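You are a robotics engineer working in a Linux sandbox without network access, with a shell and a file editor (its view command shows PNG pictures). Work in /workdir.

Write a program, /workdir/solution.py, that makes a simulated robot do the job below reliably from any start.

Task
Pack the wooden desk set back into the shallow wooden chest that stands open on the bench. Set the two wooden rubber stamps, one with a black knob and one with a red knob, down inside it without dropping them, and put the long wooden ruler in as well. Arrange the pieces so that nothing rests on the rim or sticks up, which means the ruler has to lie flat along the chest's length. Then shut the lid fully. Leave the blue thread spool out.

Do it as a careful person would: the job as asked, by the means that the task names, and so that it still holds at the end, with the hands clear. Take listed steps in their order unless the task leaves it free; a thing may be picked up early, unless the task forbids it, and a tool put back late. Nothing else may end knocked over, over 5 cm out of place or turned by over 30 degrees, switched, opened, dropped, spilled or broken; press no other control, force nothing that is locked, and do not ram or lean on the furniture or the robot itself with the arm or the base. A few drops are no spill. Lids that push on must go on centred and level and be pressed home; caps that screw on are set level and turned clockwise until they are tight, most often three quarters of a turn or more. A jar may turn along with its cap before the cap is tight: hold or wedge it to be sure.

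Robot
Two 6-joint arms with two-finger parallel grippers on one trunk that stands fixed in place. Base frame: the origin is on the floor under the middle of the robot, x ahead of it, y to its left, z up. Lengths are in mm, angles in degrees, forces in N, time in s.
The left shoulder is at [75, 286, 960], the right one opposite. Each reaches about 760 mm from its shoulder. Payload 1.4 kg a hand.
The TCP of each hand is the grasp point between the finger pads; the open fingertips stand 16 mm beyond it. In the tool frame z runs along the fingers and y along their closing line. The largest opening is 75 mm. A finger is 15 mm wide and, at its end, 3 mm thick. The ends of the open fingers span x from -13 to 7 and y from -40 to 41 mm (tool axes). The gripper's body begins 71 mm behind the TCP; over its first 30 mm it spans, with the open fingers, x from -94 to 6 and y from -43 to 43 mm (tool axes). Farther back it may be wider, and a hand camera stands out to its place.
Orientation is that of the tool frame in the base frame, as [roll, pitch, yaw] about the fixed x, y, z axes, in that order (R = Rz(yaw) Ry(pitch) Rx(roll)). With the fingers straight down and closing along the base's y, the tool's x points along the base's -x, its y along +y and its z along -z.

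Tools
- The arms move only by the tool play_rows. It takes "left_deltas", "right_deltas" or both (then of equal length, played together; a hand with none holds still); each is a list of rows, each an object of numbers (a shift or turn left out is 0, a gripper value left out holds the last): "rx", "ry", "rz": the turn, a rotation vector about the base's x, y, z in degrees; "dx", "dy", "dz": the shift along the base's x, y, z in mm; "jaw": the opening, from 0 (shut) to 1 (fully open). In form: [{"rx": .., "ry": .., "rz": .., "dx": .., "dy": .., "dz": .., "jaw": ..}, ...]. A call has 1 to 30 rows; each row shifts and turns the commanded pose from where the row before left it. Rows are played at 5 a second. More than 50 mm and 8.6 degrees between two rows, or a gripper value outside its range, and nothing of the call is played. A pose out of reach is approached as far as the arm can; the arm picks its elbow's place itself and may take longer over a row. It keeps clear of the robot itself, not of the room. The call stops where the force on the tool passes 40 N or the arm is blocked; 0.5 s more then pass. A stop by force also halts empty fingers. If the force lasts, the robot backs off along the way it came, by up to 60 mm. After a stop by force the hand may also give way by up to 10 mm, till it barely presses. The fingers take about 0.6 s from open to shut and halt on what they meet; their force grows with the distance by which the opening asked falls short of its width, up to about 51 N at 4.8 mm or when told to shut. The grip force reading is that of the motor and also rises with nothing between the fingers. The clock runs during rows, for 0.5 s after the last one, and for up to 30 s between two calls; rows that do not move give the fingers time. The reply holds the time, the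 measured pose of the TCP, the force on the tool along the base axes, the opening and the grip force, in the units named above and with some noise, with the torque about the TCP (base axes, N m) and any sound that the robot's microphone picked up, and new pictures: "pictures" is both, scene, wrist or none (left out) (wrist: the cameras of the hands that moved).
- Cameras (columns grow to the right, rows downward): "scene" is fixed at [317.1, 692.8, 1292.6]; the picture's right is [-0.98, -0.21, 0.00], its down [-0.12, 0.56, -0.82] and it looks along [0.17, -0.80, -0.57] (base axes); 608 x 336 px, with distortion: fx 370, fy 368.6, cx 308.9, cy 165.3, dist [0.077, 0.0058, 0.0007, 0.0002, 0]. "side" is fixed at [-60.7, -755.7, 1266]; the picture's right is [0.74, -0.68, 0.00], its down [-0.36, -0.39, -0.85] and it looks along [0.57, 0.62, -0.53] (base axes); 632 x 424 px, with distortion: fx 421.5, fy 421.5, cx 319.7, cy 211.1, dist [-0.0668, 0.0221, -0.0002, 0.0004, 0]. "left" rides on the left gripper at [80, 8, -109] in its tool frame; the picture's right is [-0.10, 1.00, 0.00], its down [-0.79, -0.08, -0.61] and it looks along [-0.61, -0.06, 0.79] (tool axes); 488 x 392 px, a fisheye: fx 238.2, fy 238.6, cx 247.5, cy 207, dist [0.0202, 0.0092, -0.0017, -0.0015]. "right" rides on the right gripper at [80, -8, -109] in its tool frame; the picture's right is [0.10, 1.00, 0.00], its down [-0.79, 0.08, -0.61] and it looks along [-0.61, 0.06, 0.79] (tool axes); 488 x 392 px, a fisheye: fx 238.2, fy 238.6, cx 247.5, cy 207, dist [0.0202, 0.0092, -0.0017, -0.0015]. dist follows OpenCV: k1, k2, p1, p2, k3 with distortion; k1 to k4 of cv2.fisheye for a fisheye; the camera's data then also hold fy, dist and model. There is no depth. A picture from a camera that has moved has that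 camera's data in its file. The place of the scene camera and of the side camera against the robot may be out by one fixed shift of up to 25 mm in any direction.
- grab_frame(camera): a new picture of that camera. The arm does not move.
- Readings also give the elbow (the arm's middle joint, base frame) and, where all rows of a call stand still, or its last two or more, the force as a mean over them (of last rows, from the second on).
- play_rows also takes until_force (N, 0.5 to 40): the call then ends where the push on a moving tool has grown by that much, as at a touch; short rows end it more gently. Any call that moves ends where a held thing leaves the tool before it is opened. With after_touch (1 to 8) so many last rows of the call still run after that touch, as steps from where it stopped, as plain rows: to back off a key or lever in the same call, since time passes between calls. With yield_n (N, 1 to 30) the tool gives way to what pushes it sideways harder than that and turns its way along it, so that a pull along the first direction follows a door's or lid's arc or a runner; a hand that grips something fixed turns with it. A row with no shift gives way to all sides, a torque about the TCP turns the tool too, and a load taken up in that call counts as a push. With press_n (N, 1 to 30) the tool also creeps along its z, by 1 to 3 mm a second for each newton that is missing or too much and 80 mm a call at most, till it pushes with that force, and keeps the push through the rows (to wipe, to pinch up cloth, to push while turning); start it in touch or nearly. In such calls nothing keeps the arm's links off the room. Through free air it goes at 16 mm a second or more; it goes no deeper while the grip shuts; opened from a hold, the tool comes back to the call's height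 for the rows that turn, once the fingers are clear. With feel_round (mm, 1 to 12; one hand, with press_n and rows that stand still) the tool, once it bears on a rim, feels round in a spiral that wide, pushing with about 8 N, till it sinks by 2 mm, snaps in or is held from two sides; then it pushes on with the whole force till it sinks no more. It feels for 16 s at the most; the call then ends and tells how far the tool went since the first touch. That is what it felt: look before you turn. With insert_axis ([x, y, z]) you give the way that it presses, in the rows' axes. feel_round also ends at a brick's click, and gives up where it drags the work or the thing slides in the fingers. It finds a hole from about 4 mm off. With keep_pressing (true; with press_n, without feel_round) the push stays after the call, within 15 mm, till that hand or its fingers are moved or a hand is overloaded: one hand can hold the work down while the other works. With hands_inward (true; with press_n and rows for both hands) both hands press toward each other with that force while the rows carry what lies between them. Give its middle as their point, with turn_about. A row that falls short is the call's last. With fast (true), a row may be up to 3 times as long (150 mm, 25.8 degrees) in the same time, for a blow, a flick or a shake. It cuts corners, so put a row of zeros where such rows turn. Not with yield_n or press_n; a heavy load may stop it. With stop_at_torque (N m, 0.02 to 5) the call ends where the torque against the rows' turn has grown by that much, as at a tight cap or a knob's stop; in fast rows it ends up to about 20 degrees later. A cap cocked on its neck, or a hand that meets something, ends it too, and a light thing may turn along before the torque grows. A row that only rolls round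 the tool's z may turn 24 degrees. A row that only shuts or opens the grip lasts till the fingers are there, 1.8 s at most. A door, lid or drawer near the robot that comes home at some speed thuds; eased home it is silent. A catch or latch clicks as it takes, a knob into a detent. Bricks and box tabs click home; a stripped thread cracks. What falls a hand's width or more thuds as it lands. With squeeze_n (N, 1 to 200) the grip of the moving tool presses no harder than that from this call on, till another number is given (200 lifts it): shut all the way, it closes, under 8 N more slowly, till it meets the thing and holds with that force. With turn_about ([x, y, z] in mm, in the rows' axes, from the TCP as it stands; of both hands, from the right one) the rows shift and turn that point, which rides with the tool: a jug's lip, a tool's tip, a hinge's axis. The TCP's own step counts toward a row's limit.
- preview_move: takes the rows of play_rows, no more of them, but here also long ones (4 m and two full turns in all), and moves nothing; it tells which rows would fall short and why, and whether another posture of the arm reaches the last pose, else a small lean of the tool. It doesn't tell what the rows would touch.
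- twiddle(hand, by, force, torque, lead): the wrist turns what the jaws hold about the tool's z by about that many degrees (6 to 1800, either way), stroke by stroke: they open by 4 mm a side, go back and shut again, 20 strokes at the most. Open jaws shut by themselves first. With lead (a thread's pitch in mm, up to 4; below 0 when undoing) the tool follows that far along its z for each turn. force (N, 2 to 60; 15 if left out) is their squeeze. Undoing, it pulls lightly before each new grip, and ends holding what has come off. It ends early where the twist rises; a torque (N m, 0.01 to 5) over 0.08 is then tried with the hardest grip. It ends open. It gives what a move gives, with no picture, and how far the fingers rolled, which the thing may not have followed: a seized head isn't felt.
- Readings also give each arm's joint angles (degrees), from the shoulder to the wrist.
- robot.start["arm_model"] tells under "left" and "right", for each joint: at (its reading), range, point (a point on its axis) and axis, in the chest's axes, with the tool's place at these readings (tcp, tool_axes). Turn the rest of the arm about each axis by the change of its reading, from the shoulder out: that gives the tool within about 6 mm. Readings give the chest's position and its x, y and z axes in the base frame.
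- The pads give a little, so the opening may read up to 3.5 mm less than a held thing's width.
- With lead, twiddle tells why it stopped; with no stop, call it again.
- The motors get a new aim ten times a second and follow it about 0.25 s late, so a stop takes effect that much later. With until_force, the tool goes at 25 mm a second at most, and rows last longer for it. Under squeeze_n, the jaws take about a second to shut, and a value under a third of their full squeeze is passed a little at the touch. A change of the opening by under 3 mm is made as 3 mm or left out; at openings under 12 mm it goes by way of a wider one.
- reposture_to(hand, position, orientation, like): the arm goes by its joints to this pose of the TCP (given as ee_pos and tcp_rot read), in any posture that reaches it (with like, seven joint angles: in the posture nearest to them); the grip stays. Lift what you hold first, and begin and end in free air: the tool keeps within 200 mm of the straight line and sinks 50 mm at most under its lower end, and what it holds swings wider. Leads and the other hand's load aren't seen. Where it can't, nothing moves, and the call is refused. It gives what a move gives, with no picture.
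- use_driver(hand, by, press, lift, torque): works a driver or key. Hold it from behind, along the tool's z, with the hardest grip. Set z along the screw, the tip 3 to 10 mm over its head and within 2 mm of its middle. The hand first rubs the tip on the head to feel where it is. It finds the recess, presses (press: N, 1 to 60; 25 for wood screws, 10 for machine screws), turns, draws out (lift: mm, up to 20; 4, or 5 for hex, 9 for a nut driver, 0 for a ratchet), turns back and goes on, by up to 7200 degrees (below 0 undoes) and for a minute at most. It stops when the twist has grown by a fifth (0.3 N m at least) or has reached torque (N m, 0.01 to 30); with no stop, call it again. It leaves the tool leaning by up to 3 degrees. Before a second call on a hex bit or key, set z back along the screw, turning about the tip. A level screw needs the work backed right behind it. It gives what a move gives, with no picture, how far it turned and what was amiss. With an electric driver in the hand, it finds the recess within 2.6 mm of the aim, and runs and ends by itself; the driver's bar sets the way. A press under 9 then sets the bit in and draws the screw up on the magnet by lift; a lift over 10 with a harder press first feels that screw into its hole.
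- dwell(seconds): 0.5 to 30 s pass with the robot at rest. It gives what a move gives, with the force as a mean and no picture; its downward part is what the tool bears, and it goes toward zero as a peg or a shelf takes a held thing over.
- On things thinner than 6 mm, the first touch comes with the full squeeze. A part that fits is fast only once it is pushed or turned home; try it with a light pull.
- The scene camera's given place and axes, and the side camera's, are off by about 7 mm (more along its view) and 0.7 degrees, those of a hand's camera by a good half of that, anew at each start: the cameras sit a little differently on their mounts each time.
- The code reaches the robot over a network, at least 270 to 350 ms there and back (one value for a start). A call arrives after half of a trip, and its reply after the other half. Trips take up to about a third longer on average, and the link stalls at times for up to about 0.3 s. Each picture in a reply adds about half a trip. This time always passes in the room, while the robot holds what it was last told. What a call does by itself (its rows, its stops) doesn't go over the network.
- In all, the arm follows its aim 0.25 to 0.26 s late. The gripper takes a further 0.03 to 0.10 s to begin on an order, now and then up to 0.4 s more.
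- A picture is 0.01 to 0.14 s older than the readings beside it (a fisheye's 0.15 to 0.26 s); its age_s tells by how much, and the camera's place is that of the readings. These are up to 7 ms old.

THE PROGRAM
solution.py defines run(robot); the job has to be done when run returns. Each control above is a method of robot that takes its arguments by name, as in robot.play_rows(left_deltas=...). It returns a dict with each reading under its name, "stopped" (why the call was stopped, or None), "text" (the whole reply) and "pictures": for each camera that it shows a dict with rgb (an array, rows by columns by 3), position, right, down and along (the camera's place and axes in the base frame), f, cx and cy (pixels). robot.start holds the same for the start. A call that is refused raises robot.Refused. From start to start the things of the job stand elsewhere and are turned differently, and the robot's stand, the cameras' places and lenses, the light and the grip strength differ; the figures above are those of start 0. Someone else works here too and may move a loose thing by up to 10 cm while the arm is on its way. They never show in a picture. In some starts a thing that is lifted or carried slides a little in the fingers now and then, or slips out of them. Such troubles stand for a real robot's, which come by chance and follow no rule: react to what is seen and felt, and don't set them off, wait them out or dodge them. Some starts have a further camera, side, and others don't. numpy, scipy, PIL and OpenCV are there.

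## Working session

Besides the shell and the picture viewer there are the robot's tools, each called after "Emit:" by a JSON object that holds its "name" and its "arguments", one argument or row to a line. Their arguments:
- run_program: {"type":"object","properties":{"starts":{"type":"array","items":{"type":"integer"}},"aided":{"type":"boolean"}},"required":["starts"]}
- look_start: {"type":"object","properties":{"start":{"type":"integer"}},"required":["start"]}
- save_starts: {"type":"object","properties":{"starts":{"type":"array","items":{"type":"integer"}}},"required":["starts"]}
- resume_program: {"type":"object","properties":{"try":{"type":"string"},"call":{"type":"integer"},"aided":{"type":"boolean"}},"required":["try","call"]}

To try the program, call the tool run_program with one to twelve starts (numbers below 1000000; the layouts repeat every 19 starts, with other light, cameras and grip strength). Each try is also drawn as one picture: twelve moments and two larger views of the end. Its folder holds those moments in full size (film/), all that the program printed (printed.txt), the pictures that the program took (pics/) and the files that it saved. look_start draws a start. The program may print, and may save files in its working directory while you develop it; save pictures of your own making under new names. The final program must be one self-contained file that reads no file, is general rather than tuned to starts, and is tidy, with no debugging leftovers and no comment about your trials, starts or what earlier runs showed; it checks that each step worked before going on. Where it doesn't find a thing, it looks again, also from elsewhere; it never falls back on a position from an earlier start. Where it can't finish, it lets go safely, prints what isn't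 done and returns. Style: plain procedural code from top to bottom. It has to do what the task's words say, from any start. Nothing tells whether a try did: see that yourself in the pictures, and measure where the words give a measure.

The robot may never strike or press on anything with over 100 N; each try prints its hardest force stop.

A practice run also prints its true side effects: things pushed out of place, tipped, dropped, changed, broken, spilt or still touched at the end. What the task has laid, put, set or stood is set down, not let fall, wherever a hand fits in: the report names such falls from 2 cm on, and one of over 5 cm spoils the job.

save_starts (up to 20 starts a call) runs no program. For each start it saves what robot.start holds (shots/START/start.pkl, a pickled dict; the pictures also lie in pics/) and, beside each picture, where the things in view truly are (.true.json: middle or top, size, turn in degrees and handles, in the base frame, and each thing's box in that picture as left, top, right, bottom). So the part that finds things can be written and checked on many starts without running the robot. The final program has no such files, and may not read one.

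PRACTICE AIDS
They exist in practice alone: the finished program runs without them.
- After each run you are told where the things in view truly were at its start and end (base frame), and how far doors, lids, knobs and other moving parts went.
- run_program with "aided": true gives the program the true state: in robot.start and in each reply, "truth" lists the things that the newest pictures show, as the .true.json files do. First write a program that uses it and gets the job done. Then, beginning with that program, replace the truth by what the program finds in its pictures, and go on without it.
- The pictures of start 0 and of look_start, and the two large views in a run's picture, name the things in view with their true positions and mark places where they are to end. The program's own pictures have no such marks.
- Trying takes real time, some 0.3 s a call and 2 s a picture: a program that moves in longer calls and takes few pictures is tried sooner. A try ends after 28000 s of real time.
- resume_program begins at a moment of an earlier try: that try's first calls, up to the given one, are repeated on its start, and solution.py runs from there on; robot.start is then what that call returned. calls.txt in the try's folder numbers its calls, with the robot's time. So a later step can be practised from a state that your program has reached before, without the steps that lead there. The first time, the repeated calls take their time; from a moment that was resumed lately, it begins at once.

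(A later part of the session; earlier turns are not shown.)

View /workdir/v/a.png

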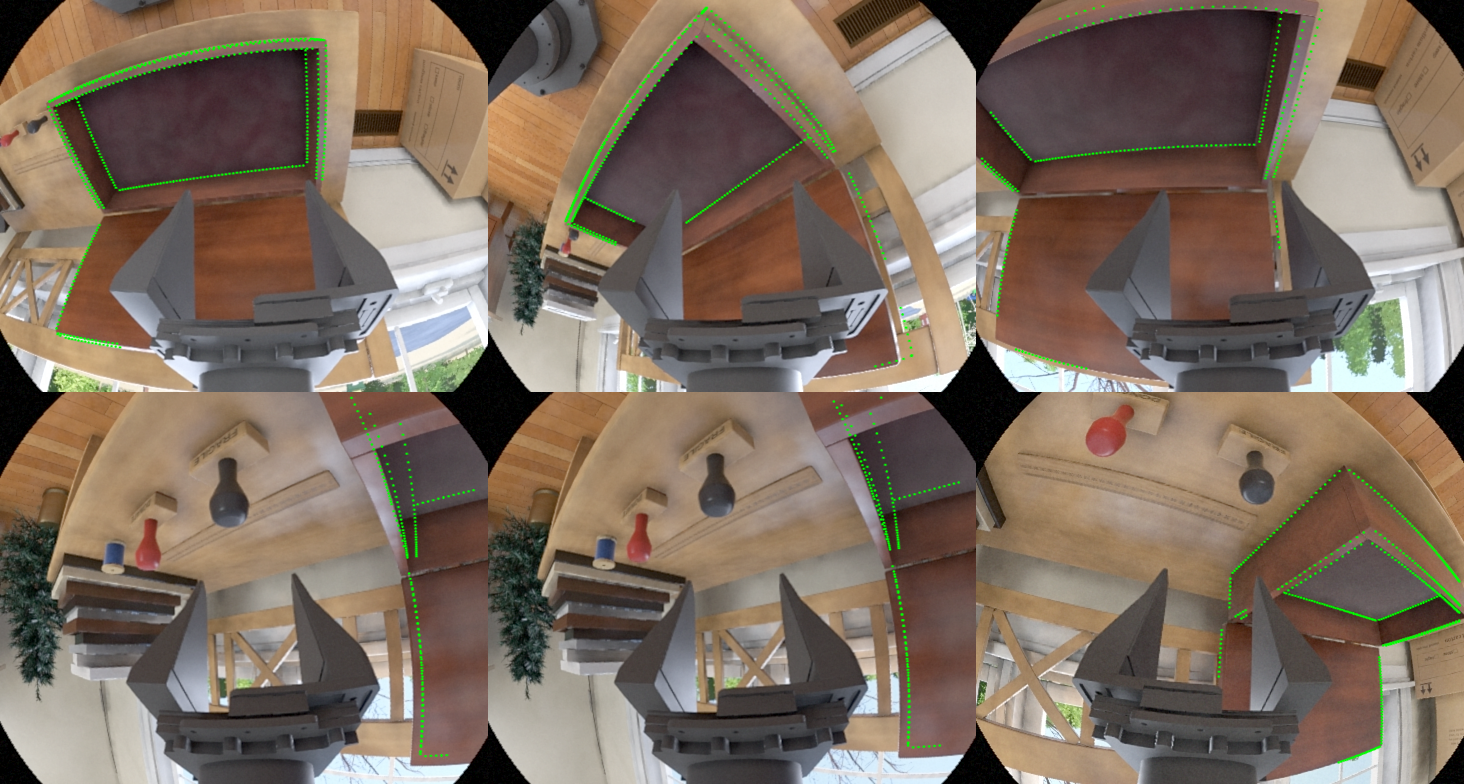

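```bash
cd /workdir && wc -l src/*.py && cat src/a_core.py
```

```text
  366 src/a_core.py
   77 src/b_find.py
  136 src/c_move.py
  202 src/d_things.py
  467 src/e_job.py
 1248 total
"""Pack two rubber stamps and a ruler into the open chest, then shut its lid.

Places are given in the chest's frame: the origin lies on the bench under the
middle of the chest, x points to the hinge, y along the chest's length, z up.
The arms' readings are some degrees off, so every picture of a hand camera is
matched to the chest's edges and corrects a model of that arm.
"""
import itertools

import cv2
import numpy as np
from scipy.spatial.transform import Rotation

X, Y, Z = np.eye(3)

# The chest: half its outer depth and length, and the heights of rim and floor.
HALF_X, HALF_Y, WALL, RIM, FLOOR = 134.3, 235.6, 12.4, 87.0, 13.5
HINGE = np.array([137.0, 0.0, 89.0])
LID_MIDDLE, LID_HALF = np.array([-136.8, 0.0, 10.9]), np.array([135.5, 237.0, 10.0])
LID_OPEN = 92.0

# The arm's links, an easy stretch from shoulder to wrist, and how far beyond that the arm can go.
UPPER_ARM, FOREARM, WRIST_LINK, STRETCH, OVERSTRETCH = 264.0, 252.3, 74.0, 503.0, 12.0
WRIST_IN_TOOL = np.array([-43.9, 0.0, -166.5])
FULL_GAP, TIP = 75.0, 16.0

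# A motor's housing stands out from the wrist, away from the shoulder, however the tool is rolled.
MOTOR_OFFSET, MOTOR_RADIUS = 60.0, 38.0

# The front edge of the plate that carries the arms, in the robot's base frame.
TABLE_EDGE, TABLE_HEIGHT = 140.0, 880.0

# The model of an arm's errors: six joint offsets, the chest's place, and the
# shift and turn of the camera on its mount. These are their spreads.
ERROR_SPREAD = np.array([4, .5, .5, 3, 3, 3, 40, 40, 40, 3.5, 3.5, 3.5, .4, .4, .4])
VIEW_SPREAD = np.array([1.2, 1.2, 1.2, .2, .2, .2])

# Widths in pixels of the searches for the chest's edges, and the shares of edges that make a match.
SEARCHES = ((8, 5, 3, 2, 1.5, 1), (4, 3, 2, 1.5, 1), (2, 1.5, 1))
FAIR_MATCH, GOOD_MATCH = 0.5, 0.62

# A stamp, the ruler, the spool, and the height at which a hand and its load clear them and the rim.
KNOB_HEIGHT, KNOB_RADIUS, STAMP_HEIGHT = 60.0, 13.7, 75.0
KNOB_SHAPE = ((20, 8.0), (38, 6.5), (59.5, 14.0), (71.5, 11.0), (74.5, 5.0))
RULER_LENGTH, RULER_WIDTH, SPOOL_HEIGHT = 312.0, 34.0, 44.0
CLEAR_HEIGHT = 175.0
COLOURS = ("black", "red")

# How far from a camera the things can be told apart, and from how low it sees a ruler and the ruler's ends.
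SIGHT, LOWEST_VIEW, LOWEST_END_VIEW = 420.0, 75.0, 150.0

# Where the hands look.
CHEST_LOOKOUTS = (("right", 12, -100), ("left", 12, 60), ("left", -60, -40), ("right", -70, -130), ("left", -70, 130))
BENCH_LOOKOUTS = (("right", -60, -400), ("right", 20, -500), ("right", 20, -330), ("right", -130, -450),
                  ("left", -20, 380))

# Openings for taking a stamp and the ruler.
STAMP_GAP, RULER_GAP = 56.0, 60.0

# How far beyond the ruler's middle the fingertips come down to draw it, and where they meet its far edge.
HOOK_LANDING, HOOK_TOUCH = 32.0, 22.0

# The stamps end along the hinge side, the ruler along the front with room at its end.
# On a relay spot one hand leaves a stamp for the other.
STAMP_SPOTS = ((55, -160), (55, -70), (55, 70), (55, 160))
RELAY_SPOTS = ((-60, -160), (-60, -135), (-45, -110), (-45, -70))
END_ROOM = 12.0

# Leans of the fingers on a knob, and holds on the ruler as distance from its middle and lean.
STAMP_LEANS = (20, 28, 35, 42)
RULER_HOLDS = ((40, 5), (60, 10), (80, 15), (100, 20), (100, 25), (100, 30))

# Beside the chest: half the seat's depth, the backrest, the end of the free bench, and where the ruler is drawn to.
BENCH_HALF, BACKREST, WORK_END, DRAG_Y = 165.0, 200.0, -675.0, -402.0

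# At some angles of the lid, how deep its edge lies between the fingers; and with how much play.
BITES, SLACK = ((5, 22.0), (15, 31.0), (54, 31.0), (92, 24.0)), 13.0


# ------------------------------------------------------------------ geometry

def turn(vector):
    return Rotation.from_rotvec(vector, degrees=True).as_matrix()


def turn_vector(matrix):
    return Rotation.from_matrix(matrix).as_rotvec(degrees=True)


def unit(vectors):
    return vectors / (np.linalg.norm(vectors, axis=-1, keepdims=True) + 1e-12)


def pointing(yaw, lean, roll=0.0):
    """Tool axes for fingers that lean out of the vertical toward the heading yaw."""
    return turn(yaw * Z) @ turn(roll * X) @ turn(-lean * Y) @ np.diag([-1.0, 1.0, -1.0])


def chest_boxes():
    """Four walls, the floor and the open lid, each as (middle, half size, axes)."""
    level = np.eye(3)
    boxes = []
    for s in (-1, 1):
        boxes.append(([s * (HALF_X - WALL / 2), 0, RIM / 2], [WALL / 2, HALF_Y, RIM / 2], level))
        boxes.append(([0, s * (HALF_Y - WALL / 2), RIM / 2], [HALF_X, WALL / 2, RIM / 2], level))
    boxes.append(([0, 0, FLOOR / 2], [HALF_X, HALF_Y, FLOOR / 2], level))
    boxes.append((HINGE + turn(LID_OPEN * Y) @ LID_MIDDLE, LID_HALF, turn(LID_OPEN * Y)))
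    return boxes


def first_hit(origin, rays, boxes):
    """How far each ray runs till it meets a box, and which box that is (-1: none)."""
    nearest, which = np.full(len(rays), 1e6), np.full(len(rays), -1)
    for i, (middle, half, axes) in enumerate(boxes):
        start, way = (origin - middle) @ axes, rays @ axes + 1e-12
        low, high = (-np.array(half) - start) / way, (half - start) / way
        enter, leave = np.minimum(low, high).max(1), np.maximum(low, high).min(1)
        hit = (enter <= leave) & (enter > 0) & (enter < nearest)
        nearest[hit], which[hit] = enter[hit], i
    return nearest, which


# ------------------------------------------------------------------ arm model

def posture(arm, pos, rot):
    """Joint axes as (point, axis), stretch, and wrist pitch and roll for a pose as read."""
    wrist = pos + rot @ WRIST_IN_TOOL
    out = unit((wrist - arm["base"]) * [1, 1, 0])
    across = np.cross(Z, out)
    last_link = unit(rot[:, 2] - across * (across @ rot[:, 2]))
    shoulder, joint4 = arm["base"] + 20 * out, wrist - WRIST_LINK * last_link
    stretch = np.linalg.norm(joint4 - shoulder)
    cosine = (UPPER_ARM ** 2 + stretch ** 2 - FOREARM ** 2) / (2 * UPPER_ARM * stretch)
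    bend = np.degrees(np.arccos(np.clip(cosine, -1, 1)))
    elbow = shoulder + UPPER_ARM * turn(-bend * across) @ unit(joint4 - shoulder)
    fore, axis5 = unit(joint4 - elbow), np.cross(across, last_link)
    pitch = np.degrees(np.arctan2(np.cross(fore, last_link) @ across, fore @ last_link)) - 13.7
    roll = np.degrees(np.arctan2(np.cross(axis5, rot[:, 0]) @ rot[:, 2], axis5 @ rot[:, 0]))
    axes = [(arm["base"], Z), (shoulder, across), (elbow, across), (joint4, across),
            (wrist, axis5), (wrist, rot[:, 2])]
    return axes, stretch, pitch, roll


def true_pose(arm, pos, rot, errors):
    """The pose in the chest's frame for a pose as read."""
    for (point, axis), offset in zip(posture(arm, pos, rot)[0][::-1], errors[5::-1]):
        joint = turn(offset * axis)
        pos, rot = point + joint @ (pos - point), joint @ rot
    return pos + errors[6:9], rot


def read_pose(arm, pos, rot):
    """The pose as read that truly brings the tool to this pose in the chest's frame."""
    heading = turn(-arm["errors"][0] * Z)
    aim_pos = arm["base"] + heading @ (pos - arm["errors"][6:9] - arm["base"])
    aim_rot = heading @ rot
    for _ in range(4):
        got_pos, got_rot = true_pose(arm, aim_pos, aim_rot, arm["errors"])
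        aim_pos, aim_rot = aim_pos + heading @ (pos - got_pos), aim_rot @ got_rot.T @ rot
    return aim_pos, aim_rot


def strain(arm, pos, rot):
    """How far a pose lies beyond what the arm does with ease; below 0 it is reachable."""
    axes, stretch, pitch, roll = posture(arm, *read_pose(arm, pos, rot))
    forearm = np.linspace(axes[2][0], axes[3][0], 12)
    to_table = np.hypot((forearm[:, 0] - TABLE_EDGE).clip(0), (np.abs(forearm[:, 2] - TABLE_HEIGHT) - 20).clip(0))
    return max(stretch - STRETCH, 2.4 * (abs(pitch) - 83), 2.4 * (abs(roll) - 113),
               70 - to_table.min(), 95 - to_table[-1])


def tool_pose(arm):
    return true_pose(arm, arm["pos"], arm["rot"], arm["errors"])


def mounted(arm, errors):
    """The camera's place and axes in the tool frame."""
    return arm["mount"][0] + errors[9:12], turn(errors[12:15]) @ arm["mount"][1]


def camera_pose(arm, errors):
    pos, rot = true_pose(arm, arm["pos"], arm["rot"], errors)
    place, axes = mounted(arm, errors)
    return pos + rot @ place, rot @ axes


def take_readings(arm, reply):
    side = arm["side"]
    arm["pos"] = np.array(reply[side + "_ee_pos"], float)
    arm["rot"] = Rotation.from_euler("xyz", reply[side + "_tcp_rot"], degrees=True).as_matrix()
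    arm["gap"] = reply[side + "_finger_gap"]


def new_arm(robot, side):
    start = robot.start
    base = np.array(start["arm_model"][side]["point"][0]) * [1, 1, 0] + start["chest position"]
    arm = {"robot": robot, "side": side, "base": base, "tips_found": False,
           "errors": np.zeros(15), "doubt": np.diag(ERROR_SPREAD ** 2)}
    take_readings(arm, start)
    picture = start["pictures"][side]
    axes = np.array([picture["right"], picture["down"], picture["along"]]).T
    arm["mount"] = ((picture["position"] - arm["pos"]) @ arm["rot"],
                    turn(turn_vector(arm["rot"].T @ axes)))
    return arm


# ------------------------------------------------------------------ pictures

def project(picture, camera, points):
    """Pixels of points in a fisheye picture."""
    local = (points - camera[0]) @ camera[1]
    off_axis = np.hypot(local[..., 0], local[..., 1]) + 1e-9
    angle = np.arctan2(off_axis, local[..., 2])
    scale = angle * np.polyval([*picture["dist"][::-1], 1], angle ** 2) / off_axis
    return (local[..., :2] * scale[..., None] * [picture["f"], picture["fy"]]
            + [picture["cx"], picture["cy"]])


def pixel_rays(picture, camera, pixels):
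    flat = (pixels - [picture["cx"], picture["cy"]]) / [picture["f"], picture["fy"]]
    angle = radius = np.linalg.norm(flat, axis=-1, keepdims=True)
    for _ in range(5):
        angle = radius / np.polyval([*picture["dist"][::-1], 1], angle ** 2)
    return np.concatenate([np.sin(angle) * unit(flat), np.cos(angle)], -1) @ camera[1].T


def sample(image, pixels):
    """Values of an image at a two-dimensional array of pixels; 0 outside it."""
    return cv2.remap(image, pixels.astype(np.float32), None, cv2.INTER_LINEAR)


def hand_outline(gap):
    """Corner points of the two fingers and of the gripper's body, in the tool frame."""
    sections = ((TIP, -3, 4, 2.5), (0, -13, 6, 4.5), (-15, -22, 7, 10), (-45, -50, 7, 23), (-71, -80, 7, 27))
    fingers = [[(x, s * y, z) for z, back, front, thick in sections for x in (back, front)
                for y in (gap / 2, gap / 2 + thick)] for s in (-1, 1)]
    body = list(itertools.product((-94, 8), (-43, 43), (-66, -130)))
    return [np.array(part, float) for part in (*fingers, body)]


def free_pixels(arm, picture):
    """1 where the picture shows the room, 0 on the hand itself and outside the lens."""
    free = np.zeros(picture["rgb"].shape[:2], np.uint8)
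    cv2.circle(free, (round(picture["cx"]), round(picture["cy"])), 258, 1, -1)
    for part in hand_outline(arm["gap"]):
        pixels = project(picture, mounted(arm, arm["errors"]), part)
        cv2.fillConvexPoly(free, cv2.convexHull(pixels.astype(np.int32)), 0)
    return cv2.erode(free, np.ones((9, 9), np.uint8), borderValue=0).astype(np.float32)


def edge_points():
    """Points along the edges of chest and lid, with the edges' directions."""
    outer = ([0, 0, RIM / 2], [HALF_X, HALF_Y, RIM / 2], np.eye(3))
    hollow = ([0, 0, (RIM + FLOOR) / 2], [HALF_X - WALL, HALF_Y - WALL, (RIM - FLOOR) / 2], np.eye(3))
    points, ways = [], []
    for middle, half, axes in (outer, hollow, chest_boxes()[-1]):
        for k, s, t in itertools.product(range(3), (-1, 1), (-1, 1)):
            for along in np.linspace(-1, 1, int(half[k] / 4) + 2)[1:-1]:
                points.append(middle + axes @ (np.roll([along, s, t], k) * half))
                ways.append(axes[:, k])
    points, ways = np.array(points), np.array(ways)
    off_hinge = np.linalg.norm((points - HINGE) * [1, 0, 1], axis=1) > 20
    return points[off_hinge], ways[off_hinge]


OUTSIDE, WOOD, VELVET, RIM_TOP = range(4)


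def visible_edges(view, camera):
    """Edge points in sight: points, pixels, normals and the surfaces on both sides."""
    points, ways = edge_points()
    boxes = chest_boxes()
    pixels = project(view, camera, points)
    normals = unit(project(view, camera, points + ways) - pixels)[:, ::-1] * [1, -1]
    sides = []
    for s in (-0.7, 0.7):
        rays = pixel_rays(view, camera, pixels + s * normals)
        far, box = first_hit(camera[0], rays, boxes)
        on_top = first_hit(camera[0] + 0.05 * Z, rays, boxes)[0] > far + 0.045
        sides.append(np.select([box < 0, box == 4, on_top], [OUTSIDE, VELVET, RIM_TOP], WOOD))
    hidden_by = (np.linalg.norm(points - camera[0], axis=1)
                 - first_hit(camera[0], unit(points - camera[0]), boxes)[0])
    keep = (hidden_by < 1.5) & (sides[0] != sides[1]) & (sample(view["free"], pixels[None])[0] > 0.5)
    normals *= np.sign(sides[1] - sides[0])[:, None]
    return points[keep], pixels[keep], normals[keep], np.minimum(*sides)[keep], np.maximum(*sides)[keep]


def colour_steps(view, pixels, normals, first, second, reach):
    """Places and strengths of the steps in colour that each edge point could belong to."""
    offsets = np.arange(-reach, reach + 0.1, 0.5)
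    line = pixels[:, None] + offsets[:, None] * normals[:, None]
    along = normals[:, None, ::-1] * [1, -1]
    colour = sum(sample(view["colour"], line + k * along) for k in range(-2, 3)) / 5
    before, after = (colour[:, :-4] + colour[:, 1:-3]) / 2, (colour[:, 3:-1] + colour[:, 4:]) / 2
    change = (after - before) / ((before + after).mean(2, keepdims=True) / 2 + 15)
    size = np.linalg.norm(change, axis=2)
    red, green, blue = np.log((after + 8) / (before + 8)).transpose(2, 0, 1)
    first, second = first[:, None], second[:, None]
    step = np.select(
        [(first == OUTSIDE) & (second == RIM_TOP), first == OUTSIDE, second == VELVET],
        [size * np.where(red > green, 1, 0.5), size * np.clip((red - green) / 0.05, 0, 1),
         size * np.clip((blue - red) / 0.05, 0, 1)],
        np.maximum(change.sum(2) / np.sqrt(3), 0))
    step *= sample(view["free"], line[:, 2:-2]) > 0.5
    a, b, c = step[:, :-2], step[:, 1:-1], step[:, 2:]
    peak = (b >= a) & (b > c)
    places = offsets[3:-3] + peak * 0.25 * (a - c) / np.minimum(a - 2 * b + c, -1e-9)
    return places, peak * b ** 2 / (b ** 2 + 0.15 ** 2)


def nudged(camera, change):
    return camera[0] + change[:3], turn(change[3:]) @ camera[1]


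def match_chest(view, camera, doubt, widths):
    """Moves a camera pose of the given doubt till the chest's edges fit the picture.

    Returns the change, the information that the picture holds, and the share of edges found.
    """
    change, prior = np.zeros(6), np.linalg.inv(doubt)
    for width in widths:
        points, pixels, normals, first, second = visible_edges(view, nudged(camera, change))
        if len(points) < 30:
            return change, np.zeros((6, 6)), 0.0
        places, strengths = colour_steps(view, pixels, normals, first, second, int(3 * width) + 5)
        slopes = np.stack([((project(view, nudged(camera, change + 0.01 * e), points) - pixels)
                            * normals).sum(1) / 0.01 for e in np.eye(6)], 1)
        begin = change
        for spread in width * np.array([1, 1, .85, .7, .7, .6, .6]):
            misses = places - (slopes @ (change - begin))[:, None]
            pulls = strengths * np.exp(-0.5 * (misses / spread) ** 2)
            total = pulls.sum(1) + 1e-9
            found = total / (total + 0.15)
            weighted = slopes.T * found / (8 * spread ** 2)
            information = weighted @ slopes
            change = change + np.linalg.solve(
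                information + prior, weighted @ ((pulls * misses).sum(1) / total) - prior @ change)
    return change, information, found.mean()


def calibrated(arm, view, widths):
    """The arm with its error model corrected by this view, and how well the chest matched."""
    camera = camera_pose(arm, arm["errors"])
    slopes = []
    for e in np.eye(15):
        place, axes = camera_pose(arm, arm["errors"] + 0.01 * e)
        slopes.append(np.r_[place - camera[0], turn_vector(axes @ camera[1].T)] / 0.01)
    slopes = np.array(slopes).T
    link = arm["doubt"] @ slopes.T
    doubt = slopes @ link + np.diag(VIEW_SPREAD ** 2)
    change, information, quality = match_chest(view, camera, doubt, widths)
    errors = arm["errors"] + link @ np.linalg.solve(doubt, change)
    shrink = link @ information @ np.linalg.solve(np.eye(6) + doubt @ information, link.T)
    better = {**arm, "errors": errors, "doubt": arm["doubt"] - (shrink + shrink.T) / 2}
    return better, quality


def new_view(arm, picture):
    return {**picture, "colour": picture["rgb"].astype(np.float32), "free": free_pixels(arm, picture), "quality": 0.0}


def hand_grey(arm, view):
    """The colour of the grey gripper, as a measure of the camera's colour cast."""
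    body = np.array([[(6, y, z) for y in range(-30, 31, 4) for z in range(-70, -100, -4)]], float)
    grey = np.median(sample(view["colour"], project(view, mounted(arm, arm["errors"]), body))[0], 0)
    return grey / grey.mean()
```

```bash
cd /workdir && cat src/b_find.py src/c_move.py
```

```text
def colour_logs(arm, view, blur):
    """Logarithms of red, green and blue, freed of the camera's colour cast."""
    colour = cv2.GaussianBlur(view["colour"], (0, 0), blur) / hand_grey(arm, view)
    return np.log(colour + 4).astype(np.float32).transpose(2, 0, 1)


def on_level(camera, rays, height):
    return camera[0] + rays * ((height - camera[0][2]) / np.minimum(rays[..., 2:], -0.05))


def find_chest(arm, view):
    """Starts the arm's model anew from the chest's purple lining, if the edges then match better."""
    red, green, blue = colour_logs(arm, view, 2)
    purple = ((red - green > 0.12) & (blue - green > -0.03) & (view["free"] > 0)).astype(np.uint8)
    count, labels, stats, _ = cv2.connectedComponentsWithStats(
        cv2.morphologyEx(purple, cv2.MORPH_OPEN, np.ones((5, 5))))
    if count < 2 or stats[1:, 4].max() < 1500:
        return
    rows, columns = 3 * np.array(np.nonzero(view["free"][::3, ::3]))
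    seen = labels[rows, columns] == 1 + stats[1:, 4].argmax()
    pixels = np.c_[columns, rows]

    guess = {**arm, "errors": np.r_[np.zeros(9), arm["errors"][9:]], "doubt": arm["doubt"].copy()}
    guess["doubt"][:9], guess["doubt"][:, :9] = 0, 0
    guess["doubt"][:9, :9] = np.diag(ERROR_SPREAD[:9] ** 2)
    camera = camera_pose(guess, guess["errors"])
    guess["errors"][6:9] = -camera[0] - 600 * pixel_rays(view, camera, pixels[seen].mean(0))
    for _ in range(8):
        camera = camera_pose(guess, guess["errors"])
        rays = pixel_rays(view, camera, pixels)
        expected = first_hit(camera[0], rays, chest_boxes())[1] == 4
        if expected.sum() < 20:
            return
        got, want = (on_level(camera, rays[part], FLOOR) for part in (seen, expected))
        spreads = [np.cov(patch[:, :2].T) for patch in (got, want)]
        angles = [np.degrees(np.arctan2(2 * s[0, 1], s[1, 1] - s[0, 0])) / 2 for s in spreads]
        scale = (np.linalg.det(spreads[1]) / np.linalg.det(spreads[0])) ** 0.25
        place = want.mean(0) + turn((angles[0] - angles[1]) * Z) @ (camera[0] - got.mean(0)) * scale
        guess["errors"][0] += angles[0] - angles[1]
        guess["errors"][6:9] += place - camera_pose(guess, guess["errors"])[0]

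    tries = [calibrated(guess, view, widths)
             for widths in ((8, 5, 3, 2, 1.5, 1), (5, 3, 3, 2, 1.5, 1), (3, 3, 2, 2, 1.5, 1))]
    rough = max(tries, key=lambda result: result[1])[0]
    better, quality = calibrated({**rough, "doubt": guess["doubt"]}, view, SEARCHES[-1])
    if quality > max(FAIR_MATCH, view["quality"] + 0.1):
        arm.update(errors=better["errors"], doubt=0.9 * better["doubt"] + 0.1 * guess["doubt"])
        view.update(quality=quality, camera=camera_pose(arm, arm["errors"]))


def find_fingertips(arm, view):
    """Corrects the camera's mount by where the two grey fingertips show; True if both do."""
    red, green, _ = colour_logs(arm, view, 0.7)
    grey = np.clip(0.2 - (red - green), 0, 0.2)
    window = np.dstack(np.meshgrid(np.arange(-96, 96), np.arange(-75, 117))) / 3
    tips, misses = [], []
    for finger in hand_outline(arm["gap"])[:2]:
        corners = project(view, mounted(arm, arm["errors"]), finger)
        pixel = corners[:4].mean(0)
        shape = np.zeros((96, 96), np.float32)
        for piece in (corners[:8], corners[4:12]):
            cv2.fillConvexPoly(shape, cv2.convexHull(np.rint((piece - pixel) * 3 + [48, 27]).astype(np.int32)), 1)
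        match = cv2.matchTemplate(sample(grey, pixel + window), shape, cv2.TM_CCOEFF_NORMED)
        _, likeness, _, best = cv2.minMaxLoc(match)
        if likeness < 0.8:
            return False
        tips.append(finger[:4].mean(0))
        misses += [(best[0] - 48) / 3, (best[1] - 48) / 3]
    now = project(view, mounted(arm, arm["errors"]), np.array(tips))
    slopes = np.array([(project(view, mounted(arm, arm["errors"] + 0.01 * e), np.array(tips)) - now).ravel() / 0.01
                       for e in np.eye(15)]).T
    gain = arm["doubt"] @ slopes.T @ np.linalg.inv(slopes @ arm["doubt"] @ slopes.T + 0.8 * np.eye(4))
    arm["errors"] = arm["errors"] + gain @ misses
    arm["doubt"] = arm["doubt"] - gain @ slopes @ arm["doubt"]
    return True


# ------------------------------------------------------------------ moving

class Unfinished(Exception):
    """A step of the job could not be done."""


def play(arm, rows, **options):
    """Plays the rows and returns the last reply; if the robot stops, the rest is left out and the arm settles."""
    for first in range(0, len(rows), 30):
        reply = arm["robot"].play_rows(**{arm["side"] + "_deltas": rows[first:first + 30]}, **options)
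        take_readings(arm, reply)
        if reply["stopped"]:
            take_readings(arm, arm["robot"].play_rows(**{arm["side"] + "_deltas": [{"dx": 0.0}] * 4}))
            break
    return reply


def rows_through(arm, poses, pace):
    """Rows that lead from the pose as it now reads through poses in the chest's frame."""
    rows, pos, rot = [], arm["pos"], arm["rot"]
    for pose in poses:
        next_pos, next_rot = read_pose(arm, *pose)
        step = np.r_[next_pos - pos, turn_vector(next_rot @ rot.T)]
        count = int(max(np.linalg.norm(step[:3]) / pace, np.linalg.norm(step[3:]) / min(pace / 3, 7))) + 1
        rows += [dict(zip(("dx", "dy", "dz", "rx", "ry", "rz"), (step / count).tolist()))] * count
        pos, rot = next_pos, next_rot
    return rows


def move(arm, pos, rot, pace=35):
    """One straight move; False if the robot stopped on the way."""
    return not play(arm, rows_through(arm, [(pos, rot)], pace))["stopped"]


def miss(arm, pos, rot):
    """How far the tool is from a pose; a degree counts as two millimetres."""
    now_pos, now_rot = tool_pose(arm)
    return max(np.linalg.norm(now_pos - pos), 2 * np.linalg.norm(turn_vector(now_rot @ rot.T)))


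def go(arm, pos, rot, within=2.0, pace=35):
    """Moves through free air and makes up for the soft joints; True if the pose is reached."""
    for _ in range(6):
        if miss(arm, pos, rot) < within:
            return True
        if not move(arm, pos, rot, pace) or miss(arm, pos, rot) > 35:
            return False
    return miss(arm, pos, rot) < 3 * within


def shift(arm, way, pace=20):
    pos, rot = tool_pose(arm)
    return move(arm, pos + way, rot, pace)


def rise(arm):
    """Lifts the hand to a height at which it and its load clear everything."""
    height = tool_pose(arm)[0][2]
    return height > CLEAR_HEIGHT - 8 or shift(arm, (CLEAR_HEIGHT - height) * Z)


def travel(arm, pos, rot, within=6.0):
    """Goes up, across and down to a pose; True if it is reached."""
    over = np.r_[pos[:2], max(pos[2], CLEAR_HEIGHT)]
    return rise(arm) and go(arm, over, rot, 15) and go(arm, pos, rot, within, 20)


def set_jaw(arm, gap, rows=2, squeeze=25):
    gaps = np.linspace(arm["gap"], gap, rows + 1)[1:].clip(0, FULL_GAP)
    play(arm, [{"jaw": g / FULL_GAP} for g in gaps.tolist()], squeeze_n=squeeze)


def park(arm):
    """Takes the hand up and back to its own side."""
    side = np.sign(arm["base"][1])
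    pos, rot = true_pose(arm, arm["base"] + [220, 30 * side, 20], pointing(0, 0), arm["errors"])
    if miss(arm, pos, rot) > 40:
        rise(arm)
        go(arm, pos, rot, 20, 45)


def look(arm):
    """A picture of the hand's camera, which also corrects the arm's model."""
    reply = play(arm, [{"dx": 0.0}], pictures="wrist")
    view = new_view(arm, reply["pictures"][arm["side"]])
    if not arm["tips_found"] and arm["gap"] > FULL_GAP - 2:
        arm["tips_found"] = find_fingertips(arm, view)
    better, view["quality"] = max((calibrated(arm, view, widths) for widths in SEARCHES),
                                  key=lambda result: result[1])
    if view["quality"] > FAIR_MATCH:
        arm.update(better)
    view["camera"] = camera_pose(arm, arm["errors"])
    return view


def hand_points(gap):
    """Points all over the fingers, the gripper's body, the wrist and the camera, in the tool frame."""
    wrist = list(itertools.product((-90, 2), (-42, 42), (-130, -240)))
    camera = list(itertools.product((68, 106), (-27, 27), (-102, -138)))
    shares = np.linspace(0, 1, 9)[:, None, None, None]
    points = np.concatenate([(shares * part[:, None] + (1 - shares) * part).reshape(-1, 3)
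                             for part in map(np.array, (*hand_outline(gap), wrist, camera))])
    return points[np.unique(np.rint(points / 5), axis=0, return_index=True)[1]]


def clearance(points, boxes):
    return min(np.linalg.norm(np.maximum(np.abs((points - middle) @ axes) - half, 0), axis=1).min()
               for middle, half, axes in boxes)


def heading_to(arm, pos):
    way = pos - arm["base"] - arm["errors"][6:9]
    return np.degrees(np.arctan2(way[1], way[0]))


def swing_way(arm, pos):
    """The way, up and outward, that a place goes when the whole arm swings about its shoulder."""
    way = pos - arm["base"] - arm["errors"][6:9]
    return unit(np.cross(way, np.cross(Z, way)))


def ease_off(arm, by):
    """Takes the load off the hand. A straight lift would first draw it toward the robot, as the joints stick."""
    shift(arm, by * swing_way(arm, tool_pose(arm)[0]), 8)


def risk(arm, pos, rot, hand, boxes, allowance=0.0):
    """Grows as the hand's room or the arm's reach to spare at a pose runs out; infinite without either."""
    wrist = pos + rot @ WRIST_IN_TOOL
    motor = wrist + MOTOR_OFFSET * unit(np.cross(rot[:, 2], turn(heading_to(arm, wrist) * Z) @ Y))
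    room = OVERSTRETCH - strain(arm, pos, rot) - allowance
    if room > 1:
        room = min(room, clearance(pos + hand @ rot.T, boxes), clearance(motor[None], boxes) - MOTOR_RADIUS, 25)
    return 100 / room if room > 1 else np.inf
```

```bash
cd /workdir && cat src/d_things.py
```

```text
# ------------------------------------------------------------------ seeing things

def in_chest(places):
    return (np.abs(places[..., 0]) < HALF_X - WALL) & (np.abs(places[..., 1]) < HALF_Y - WALL)


def in_sight(view, points):
    """Which points the picture shows, hidden by neither the hand nor the chest."""
    camera, flat = view["camera"], points.reshape(-1, 3)
    free = first_hit(camera[0], unit(flat - camera[0]), chest_boxes())[0]
    clear = (free > np.linalg.norm(flat - camera[0], axis=1) - 2).reshape(points.shape[:-1])
    return clear & (sample(view["free"], project(view, camera, points)) > 0.5)


def ground(cell):
    """A grid of places on the bench and on the chest's floor."""
    x, y = np.meshgrid(np.arange(-BENCH_HALF, BENCH_HALF, cell), np.arange(WORK_END, -WORK_END, cell))
    places = np.dstack([x, y, 0 * x])
    places[in_chest(places), 2] = FLOOR
    return places


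def tints(arm, view, blur):
    """Brightness, red over green, and green over blue, as logarithms."""
    red, green, blue = colour_logs(arm, view, blur)
    return np.dstack([green, red - green, green - blue])


def knob_outline(camera, places):
    """Points on the outlines of knobs on stamps at these places, and their outward normals."""
    sight = unit(places + KNOB_HEIGHT * Z - camera[0])[:, None]
    side = unit(np.cross(sight, Z))
    angles = np.radians(np.arange(0, 360, 22.5))[:, None]
    normals = np.cos(angles) * side + np.sin(angles) * np.cross(side, sight)
    heights, radii = np.array(KNOB_SHAPE)[1:].T
    level = normals * [1, 1, 0]
    ring = (normals[..., 2:] * heights + np.linalg.norm(level, axis=-1, keepdims=True) * radii).argmax(-1)
    bulb = heights[ring, None] * Z + radii[ring, None] * unit(level)
    levels = np.array([24.0, 30, 36, 44, 50, 55, 65])[:, None]
    flanks = [levels * Z + s * side * np.interp(levels, *np.array(KNOB_SHAPE).T) for s in (-1, 1)]
    return (places[:, None] + np.concatenate([bulb, *flanks], 1),
            np.concatenate([normals, *(s * side + 0 * levels for s in (-1, 1))], 1))


def ramp(values, none, full):
    return np.clip((values - none) / (full - none), 0, 1)


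def looks_like(colours, name):
    """How much these tints look like the paint of a knob, like pale wood or like blue thread, from 0 to 1."""
    light, reddish, yellowish = np.moveaxis(colours, -1, 0)
    if name == "red":
        return ramp(reddish, 0.45, 0.9) * ramp(reddish - yellowish, 0.45, 0.8)
    if name == "black":
        return ramp(np.hypot(reddish, yellowish + 0.04), 0.36, 0.2) * ramp(light, 4.8, 4.4)
    if name == "blue":
        return ramp(reddish + yellowish, -0.3, -0.6)
    return ramp(reddish - yellowish, 0.22, 0.1) * ramp(light, 3.4, 3.8) * ramp(yellowish, -0.15, -0.05)


def outline_steps(view, colours, places, margin):
    """How clearly the colour changes at each bit of the outlines of knobs at these places, from 0 to 1."""
    points, normals = knob_outline(view["camera"], places)
    inner, outer = (project(view, view["camera"], points + s * margin * normals) for s in (-1, 1))
    step = np.linalg.norm((sample(colours, outer) - sample(colours, inner)) * [1, 2, 2], axis=2)
    return step / (step + 0.35) * sample(view["free"], outer)


def stamp_likeness(view, colours, places, colour):
    """How much these places show a knob of this colour, clear all round, on a block of paler wood."""
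    def seen(offsets):
        return sample(colours, project(view, view["camera"], places[:, None] + offsets))

    knob = seen([height * Z for height in (24, 32, 40, 48, 56)]
                + [52 * Z + 7 * turn(angle * Z) @ X for angle in range(0, 360, 90)])
    spokes = np.array([radius * turn(angle * Z) @ X for radius in (12.5, 27) for angle in range(0, 180, 15)])
    sides = [seen(20 * Z + s * spokes) for s in (-1, 1)]
    light = np.median(knob[..., 0], axis=1)[:, None]
    block = np.minimum(*(looks_like(side, "pale") * ramp(side[..., 0] - light, 0.2, 0.6) for side in sides))
    closed = np.percentile(outline_steps(view, colours, places, 3.5)[:, :16], 25, axis=1)
    return closed * looks_like(knob, colour).mean(1) ** 2 * np.sort(block, axis=1)[:, -3:].mean(1)


def fit_knob(view, colours, place):
    """A stamp's place moved till the knob's outline fits the picture, and how well it then fits."""
    sight, level = unit(place + KNOB_HEIGHT * Z - view["camera"][0]), place[2]
    side = unit(np.cross(sight, Z))
    steps = np.array(list(itertools.product(range(-3, 4), repeat=3))) @ [side, np.cross(side, sight), 3 * sight]
    for size, margin in ((1.5, 2.5), (0.6, 1.5), (0.3, 1.2)):
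        places = place + size * steps
        fit = outline_steps(view, colours, places, margin).mean(1) - ((places[:, 2] - level) / 30) ** 2
        place = places[fit.argmax()]
    return place, fit.max()


def find_stamp(arm, view, colour, before=None):
    """Where the foot of the upright stamp with this knob is, near where it was before, or None."""
    camera, places, colours = view["camera"], ground(3), tints(arm, view, 1.0)
    knobs = places + 50 * Z
    coloured = looks_like(sample(colours, project(view, camera, knobs)), colour) > 0.3
    if before is not None:
        coloured &= np.linalg.norm(places - before, axis=2) < 130
    places = places[coloured & (np.linalg.norm(knobs - camera[0], axis=2) < SIGHT)][:30000]
    if not len(places):
        return None
    seen = in_sight(view, places[:, None] + [22 * Z, KNOB_HEIGHT * Z]).all(1)
    likeness = stamp_likeness(view, colours, places, colour) * seen
    place, fit = fit_knob(view, tints(arm, view, 0.7), places[likeness.argmax()])
    view["dbg"], view["dbg2"] = likeness.max(), fit
    return place if fit > 0.45 and likeness.max() > (0.3 if colour == "black" else 0.15) else None


def find_spool(arm, view):
    """Where the spool stands on the bench, known by its pale top and the blue thread below, or None."""
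    camera, places = view["camera"], ground(3)
    near = (np.linalg.norm(places - camera[0], axis=2) < SIGHT) & (unit(places - camera[0])[..., 2] < -0.5)
    places = places[near & in_sight(view, places + SPOOL_HEIGHT / 2 * Z) & ~in_chest(places)][:30000]
    if not len(places):
        return None
    toward = unit((camera[0] - places) * [1, 1, 0])
    thread = np.stack([places + height * Z + 14 * toward @ turn(angle * Z)
                       for height in (7, 14, 21, 28) for angle in (-50, -25, 0, 25, 50)], 1)
    top = places[:, None] + [SPOOL_HEIGHT * Z + 10 * turn(angle * Z) @ X for angle in range(0, 360, 45)]
    colours = tints(arm, view, 0.7)
    blue, pale = (looks_like(sample(colours, project(view, camera, points)), name).mean(1)
                  for points, name in ((thread, "blue"), (top, "pale")))
    likeness = blue * pale ** 2
    view["dbg"] = likeness.max()
    return places[likeness.argmax()] if likeness.max() > 0.25 else None


def ruler_signs(strips, cell, inside):
    """For a map whose rows run along a ruler: how much each cell looks like the ruler's middle line.

    In the chest the ruler is a pale band. On the bench it shows by a dark scale at one edge,
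    a mottled row of numbers, and the other edge; there is one result for either way round.
    """
    def beside(values, offset):
        return np.roll(values, -round(offset / cell), 0)

    run = (round(10 / cell) | 1, 1)
    values, known = cv2.blur(strips, run).transpose(2, 0, 1)
    clear = np.minimum.reduce([beside(known, offset) for offset in (-15, 0, 15)]) > 0.9
    if inside:
        band = np.minimum.reduce([beside(values, offset) for offset in (-13, 0, 13)])
        return [clear * (2 * band - beside(values, -21) - beside(values, 21) - 0.6)]
    dark = np.clip(np.minimum(beside(values, -5), beside(values, 5)) - values, -0.03, 0.2) / 0.12
    mottled = cv2.blur(np.abs(strips[..., 0] - values), run).clip(0, 0.08) / 0.12
    signs = []
    for s in (-1, 1):
        edge, numbers, scale = (beside(dark, s * offset) for offset in (-17, 2.3, 15))
        signs.append(clear * (np.minimum(numbers, scale + 0.15).clip(max=1) + 0.3 * (scale + edge) - 0.25
                              + beside(mottled, 2.3 * s) - beside(mottled, 15 * s)))
    return signs


def scan_for_ruler(arm, view, middle, reach, cell, headings, pull=0.0):
    """The best fitting ruler within reach of a place, and its score."""
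    steps = np.arange(-reach, reach + cell / 2, cell)
    grid = np.dstack([*np.meshgrid(steps, steps), np.zeros((len(steps), len(steps)))])
    points, inside = middle + 3 * Z + grid, middle[2] > 0
    colours = sample(tints(arm, view, 0.6), project(view, view["camera"], points))
    rays = points - view["camera"][0]
    known = in_sight(view, points) & (in_chest(points) == inside) & (np.abs(points[..., 0]) < BENCH_HALF)
    known &= (np.linalg.norm(rays, axis=2) < SIGHT + 60) & (unit(rays)[..., 2] < -0.35)
    pale = looks_like(colours, "pale")
    if not inside:
        known &= (points[..., 1] > WORK_END) & (cv2.blur(pale, (5, 5)) > 0.7) & (colours[..., 0] > 4.1)
    flat = np.dstack([pale if inside else colours[..., 0], known]).astype(np.float32)
    best = (0.0, None)
    for heading in headings:
        spin = cv2.getRotationMatrix2D((len(steps) / 2 - 0.5,) * 2, heading, 1)
        for signs in ruler_signs(cv2.warpAffine(flat, spin, flat.shape[:2]), cell, inside):
            score = cv2.blur(signs, (round((RULER_LENGTH - 6) / cell) | 1, 1), borderType=cv2.BORDER_CONSTANT)
            score -= np.abs(steps) * pull
            if score.max() > best[0]:
                offset = grid.reshape(-1, 3)[score.argmax()]
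                best = (score.max(), np.r_[middle + turn(heading * Z) @ offset, heading])
    return best


def find_ruler(arm, view, before=None):
    """The flat lying ruler's middle and heading, or None. Where its ends do not show, they are taken to be as before."""
    ahead = on_level(view["camera"], unit(view["camera"][1][:, 2] - Z), 0)
    levels = ([0, ahead[1], 0], [0, 0, FLOOR])
    score, ruler = max((scan_for_ruler(arm, view, np.array(middle, float), 330, 2.0, range(0, 180, 2))
                        for middle in levels), key=lambda result: result[0])
    if ruler is None:
        return None
    along = turn(ruler[3] * Z) @ X
    slide = 0 if before is None else (before - ruler)[:3] @ along
    middle = ruler[:3] + (slide * along if abs(slide) < 130 else 0)
    score, ruler = scan_for_ruler(arm, view, middle, 270, 1.0, ruler[3] + np.arange(-2, 2.1, 0.33), 0.0005)
    view["dbg"] = score
    if ruler is None or before is None:
        return ruler if score > 0.5 else None
    if view["camera"][0][2] < LOWEST_END_VIEW:
        along = turn(ruler[3] * Z) @ X
        ruler[:3] += (before - ruler)[:3] @ along * along
    return ruler if score > (0.2 if np.linalg.norm((ruler - before) * [1, 0.4, 1, 3]) < 10 else 0.5) else None
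```

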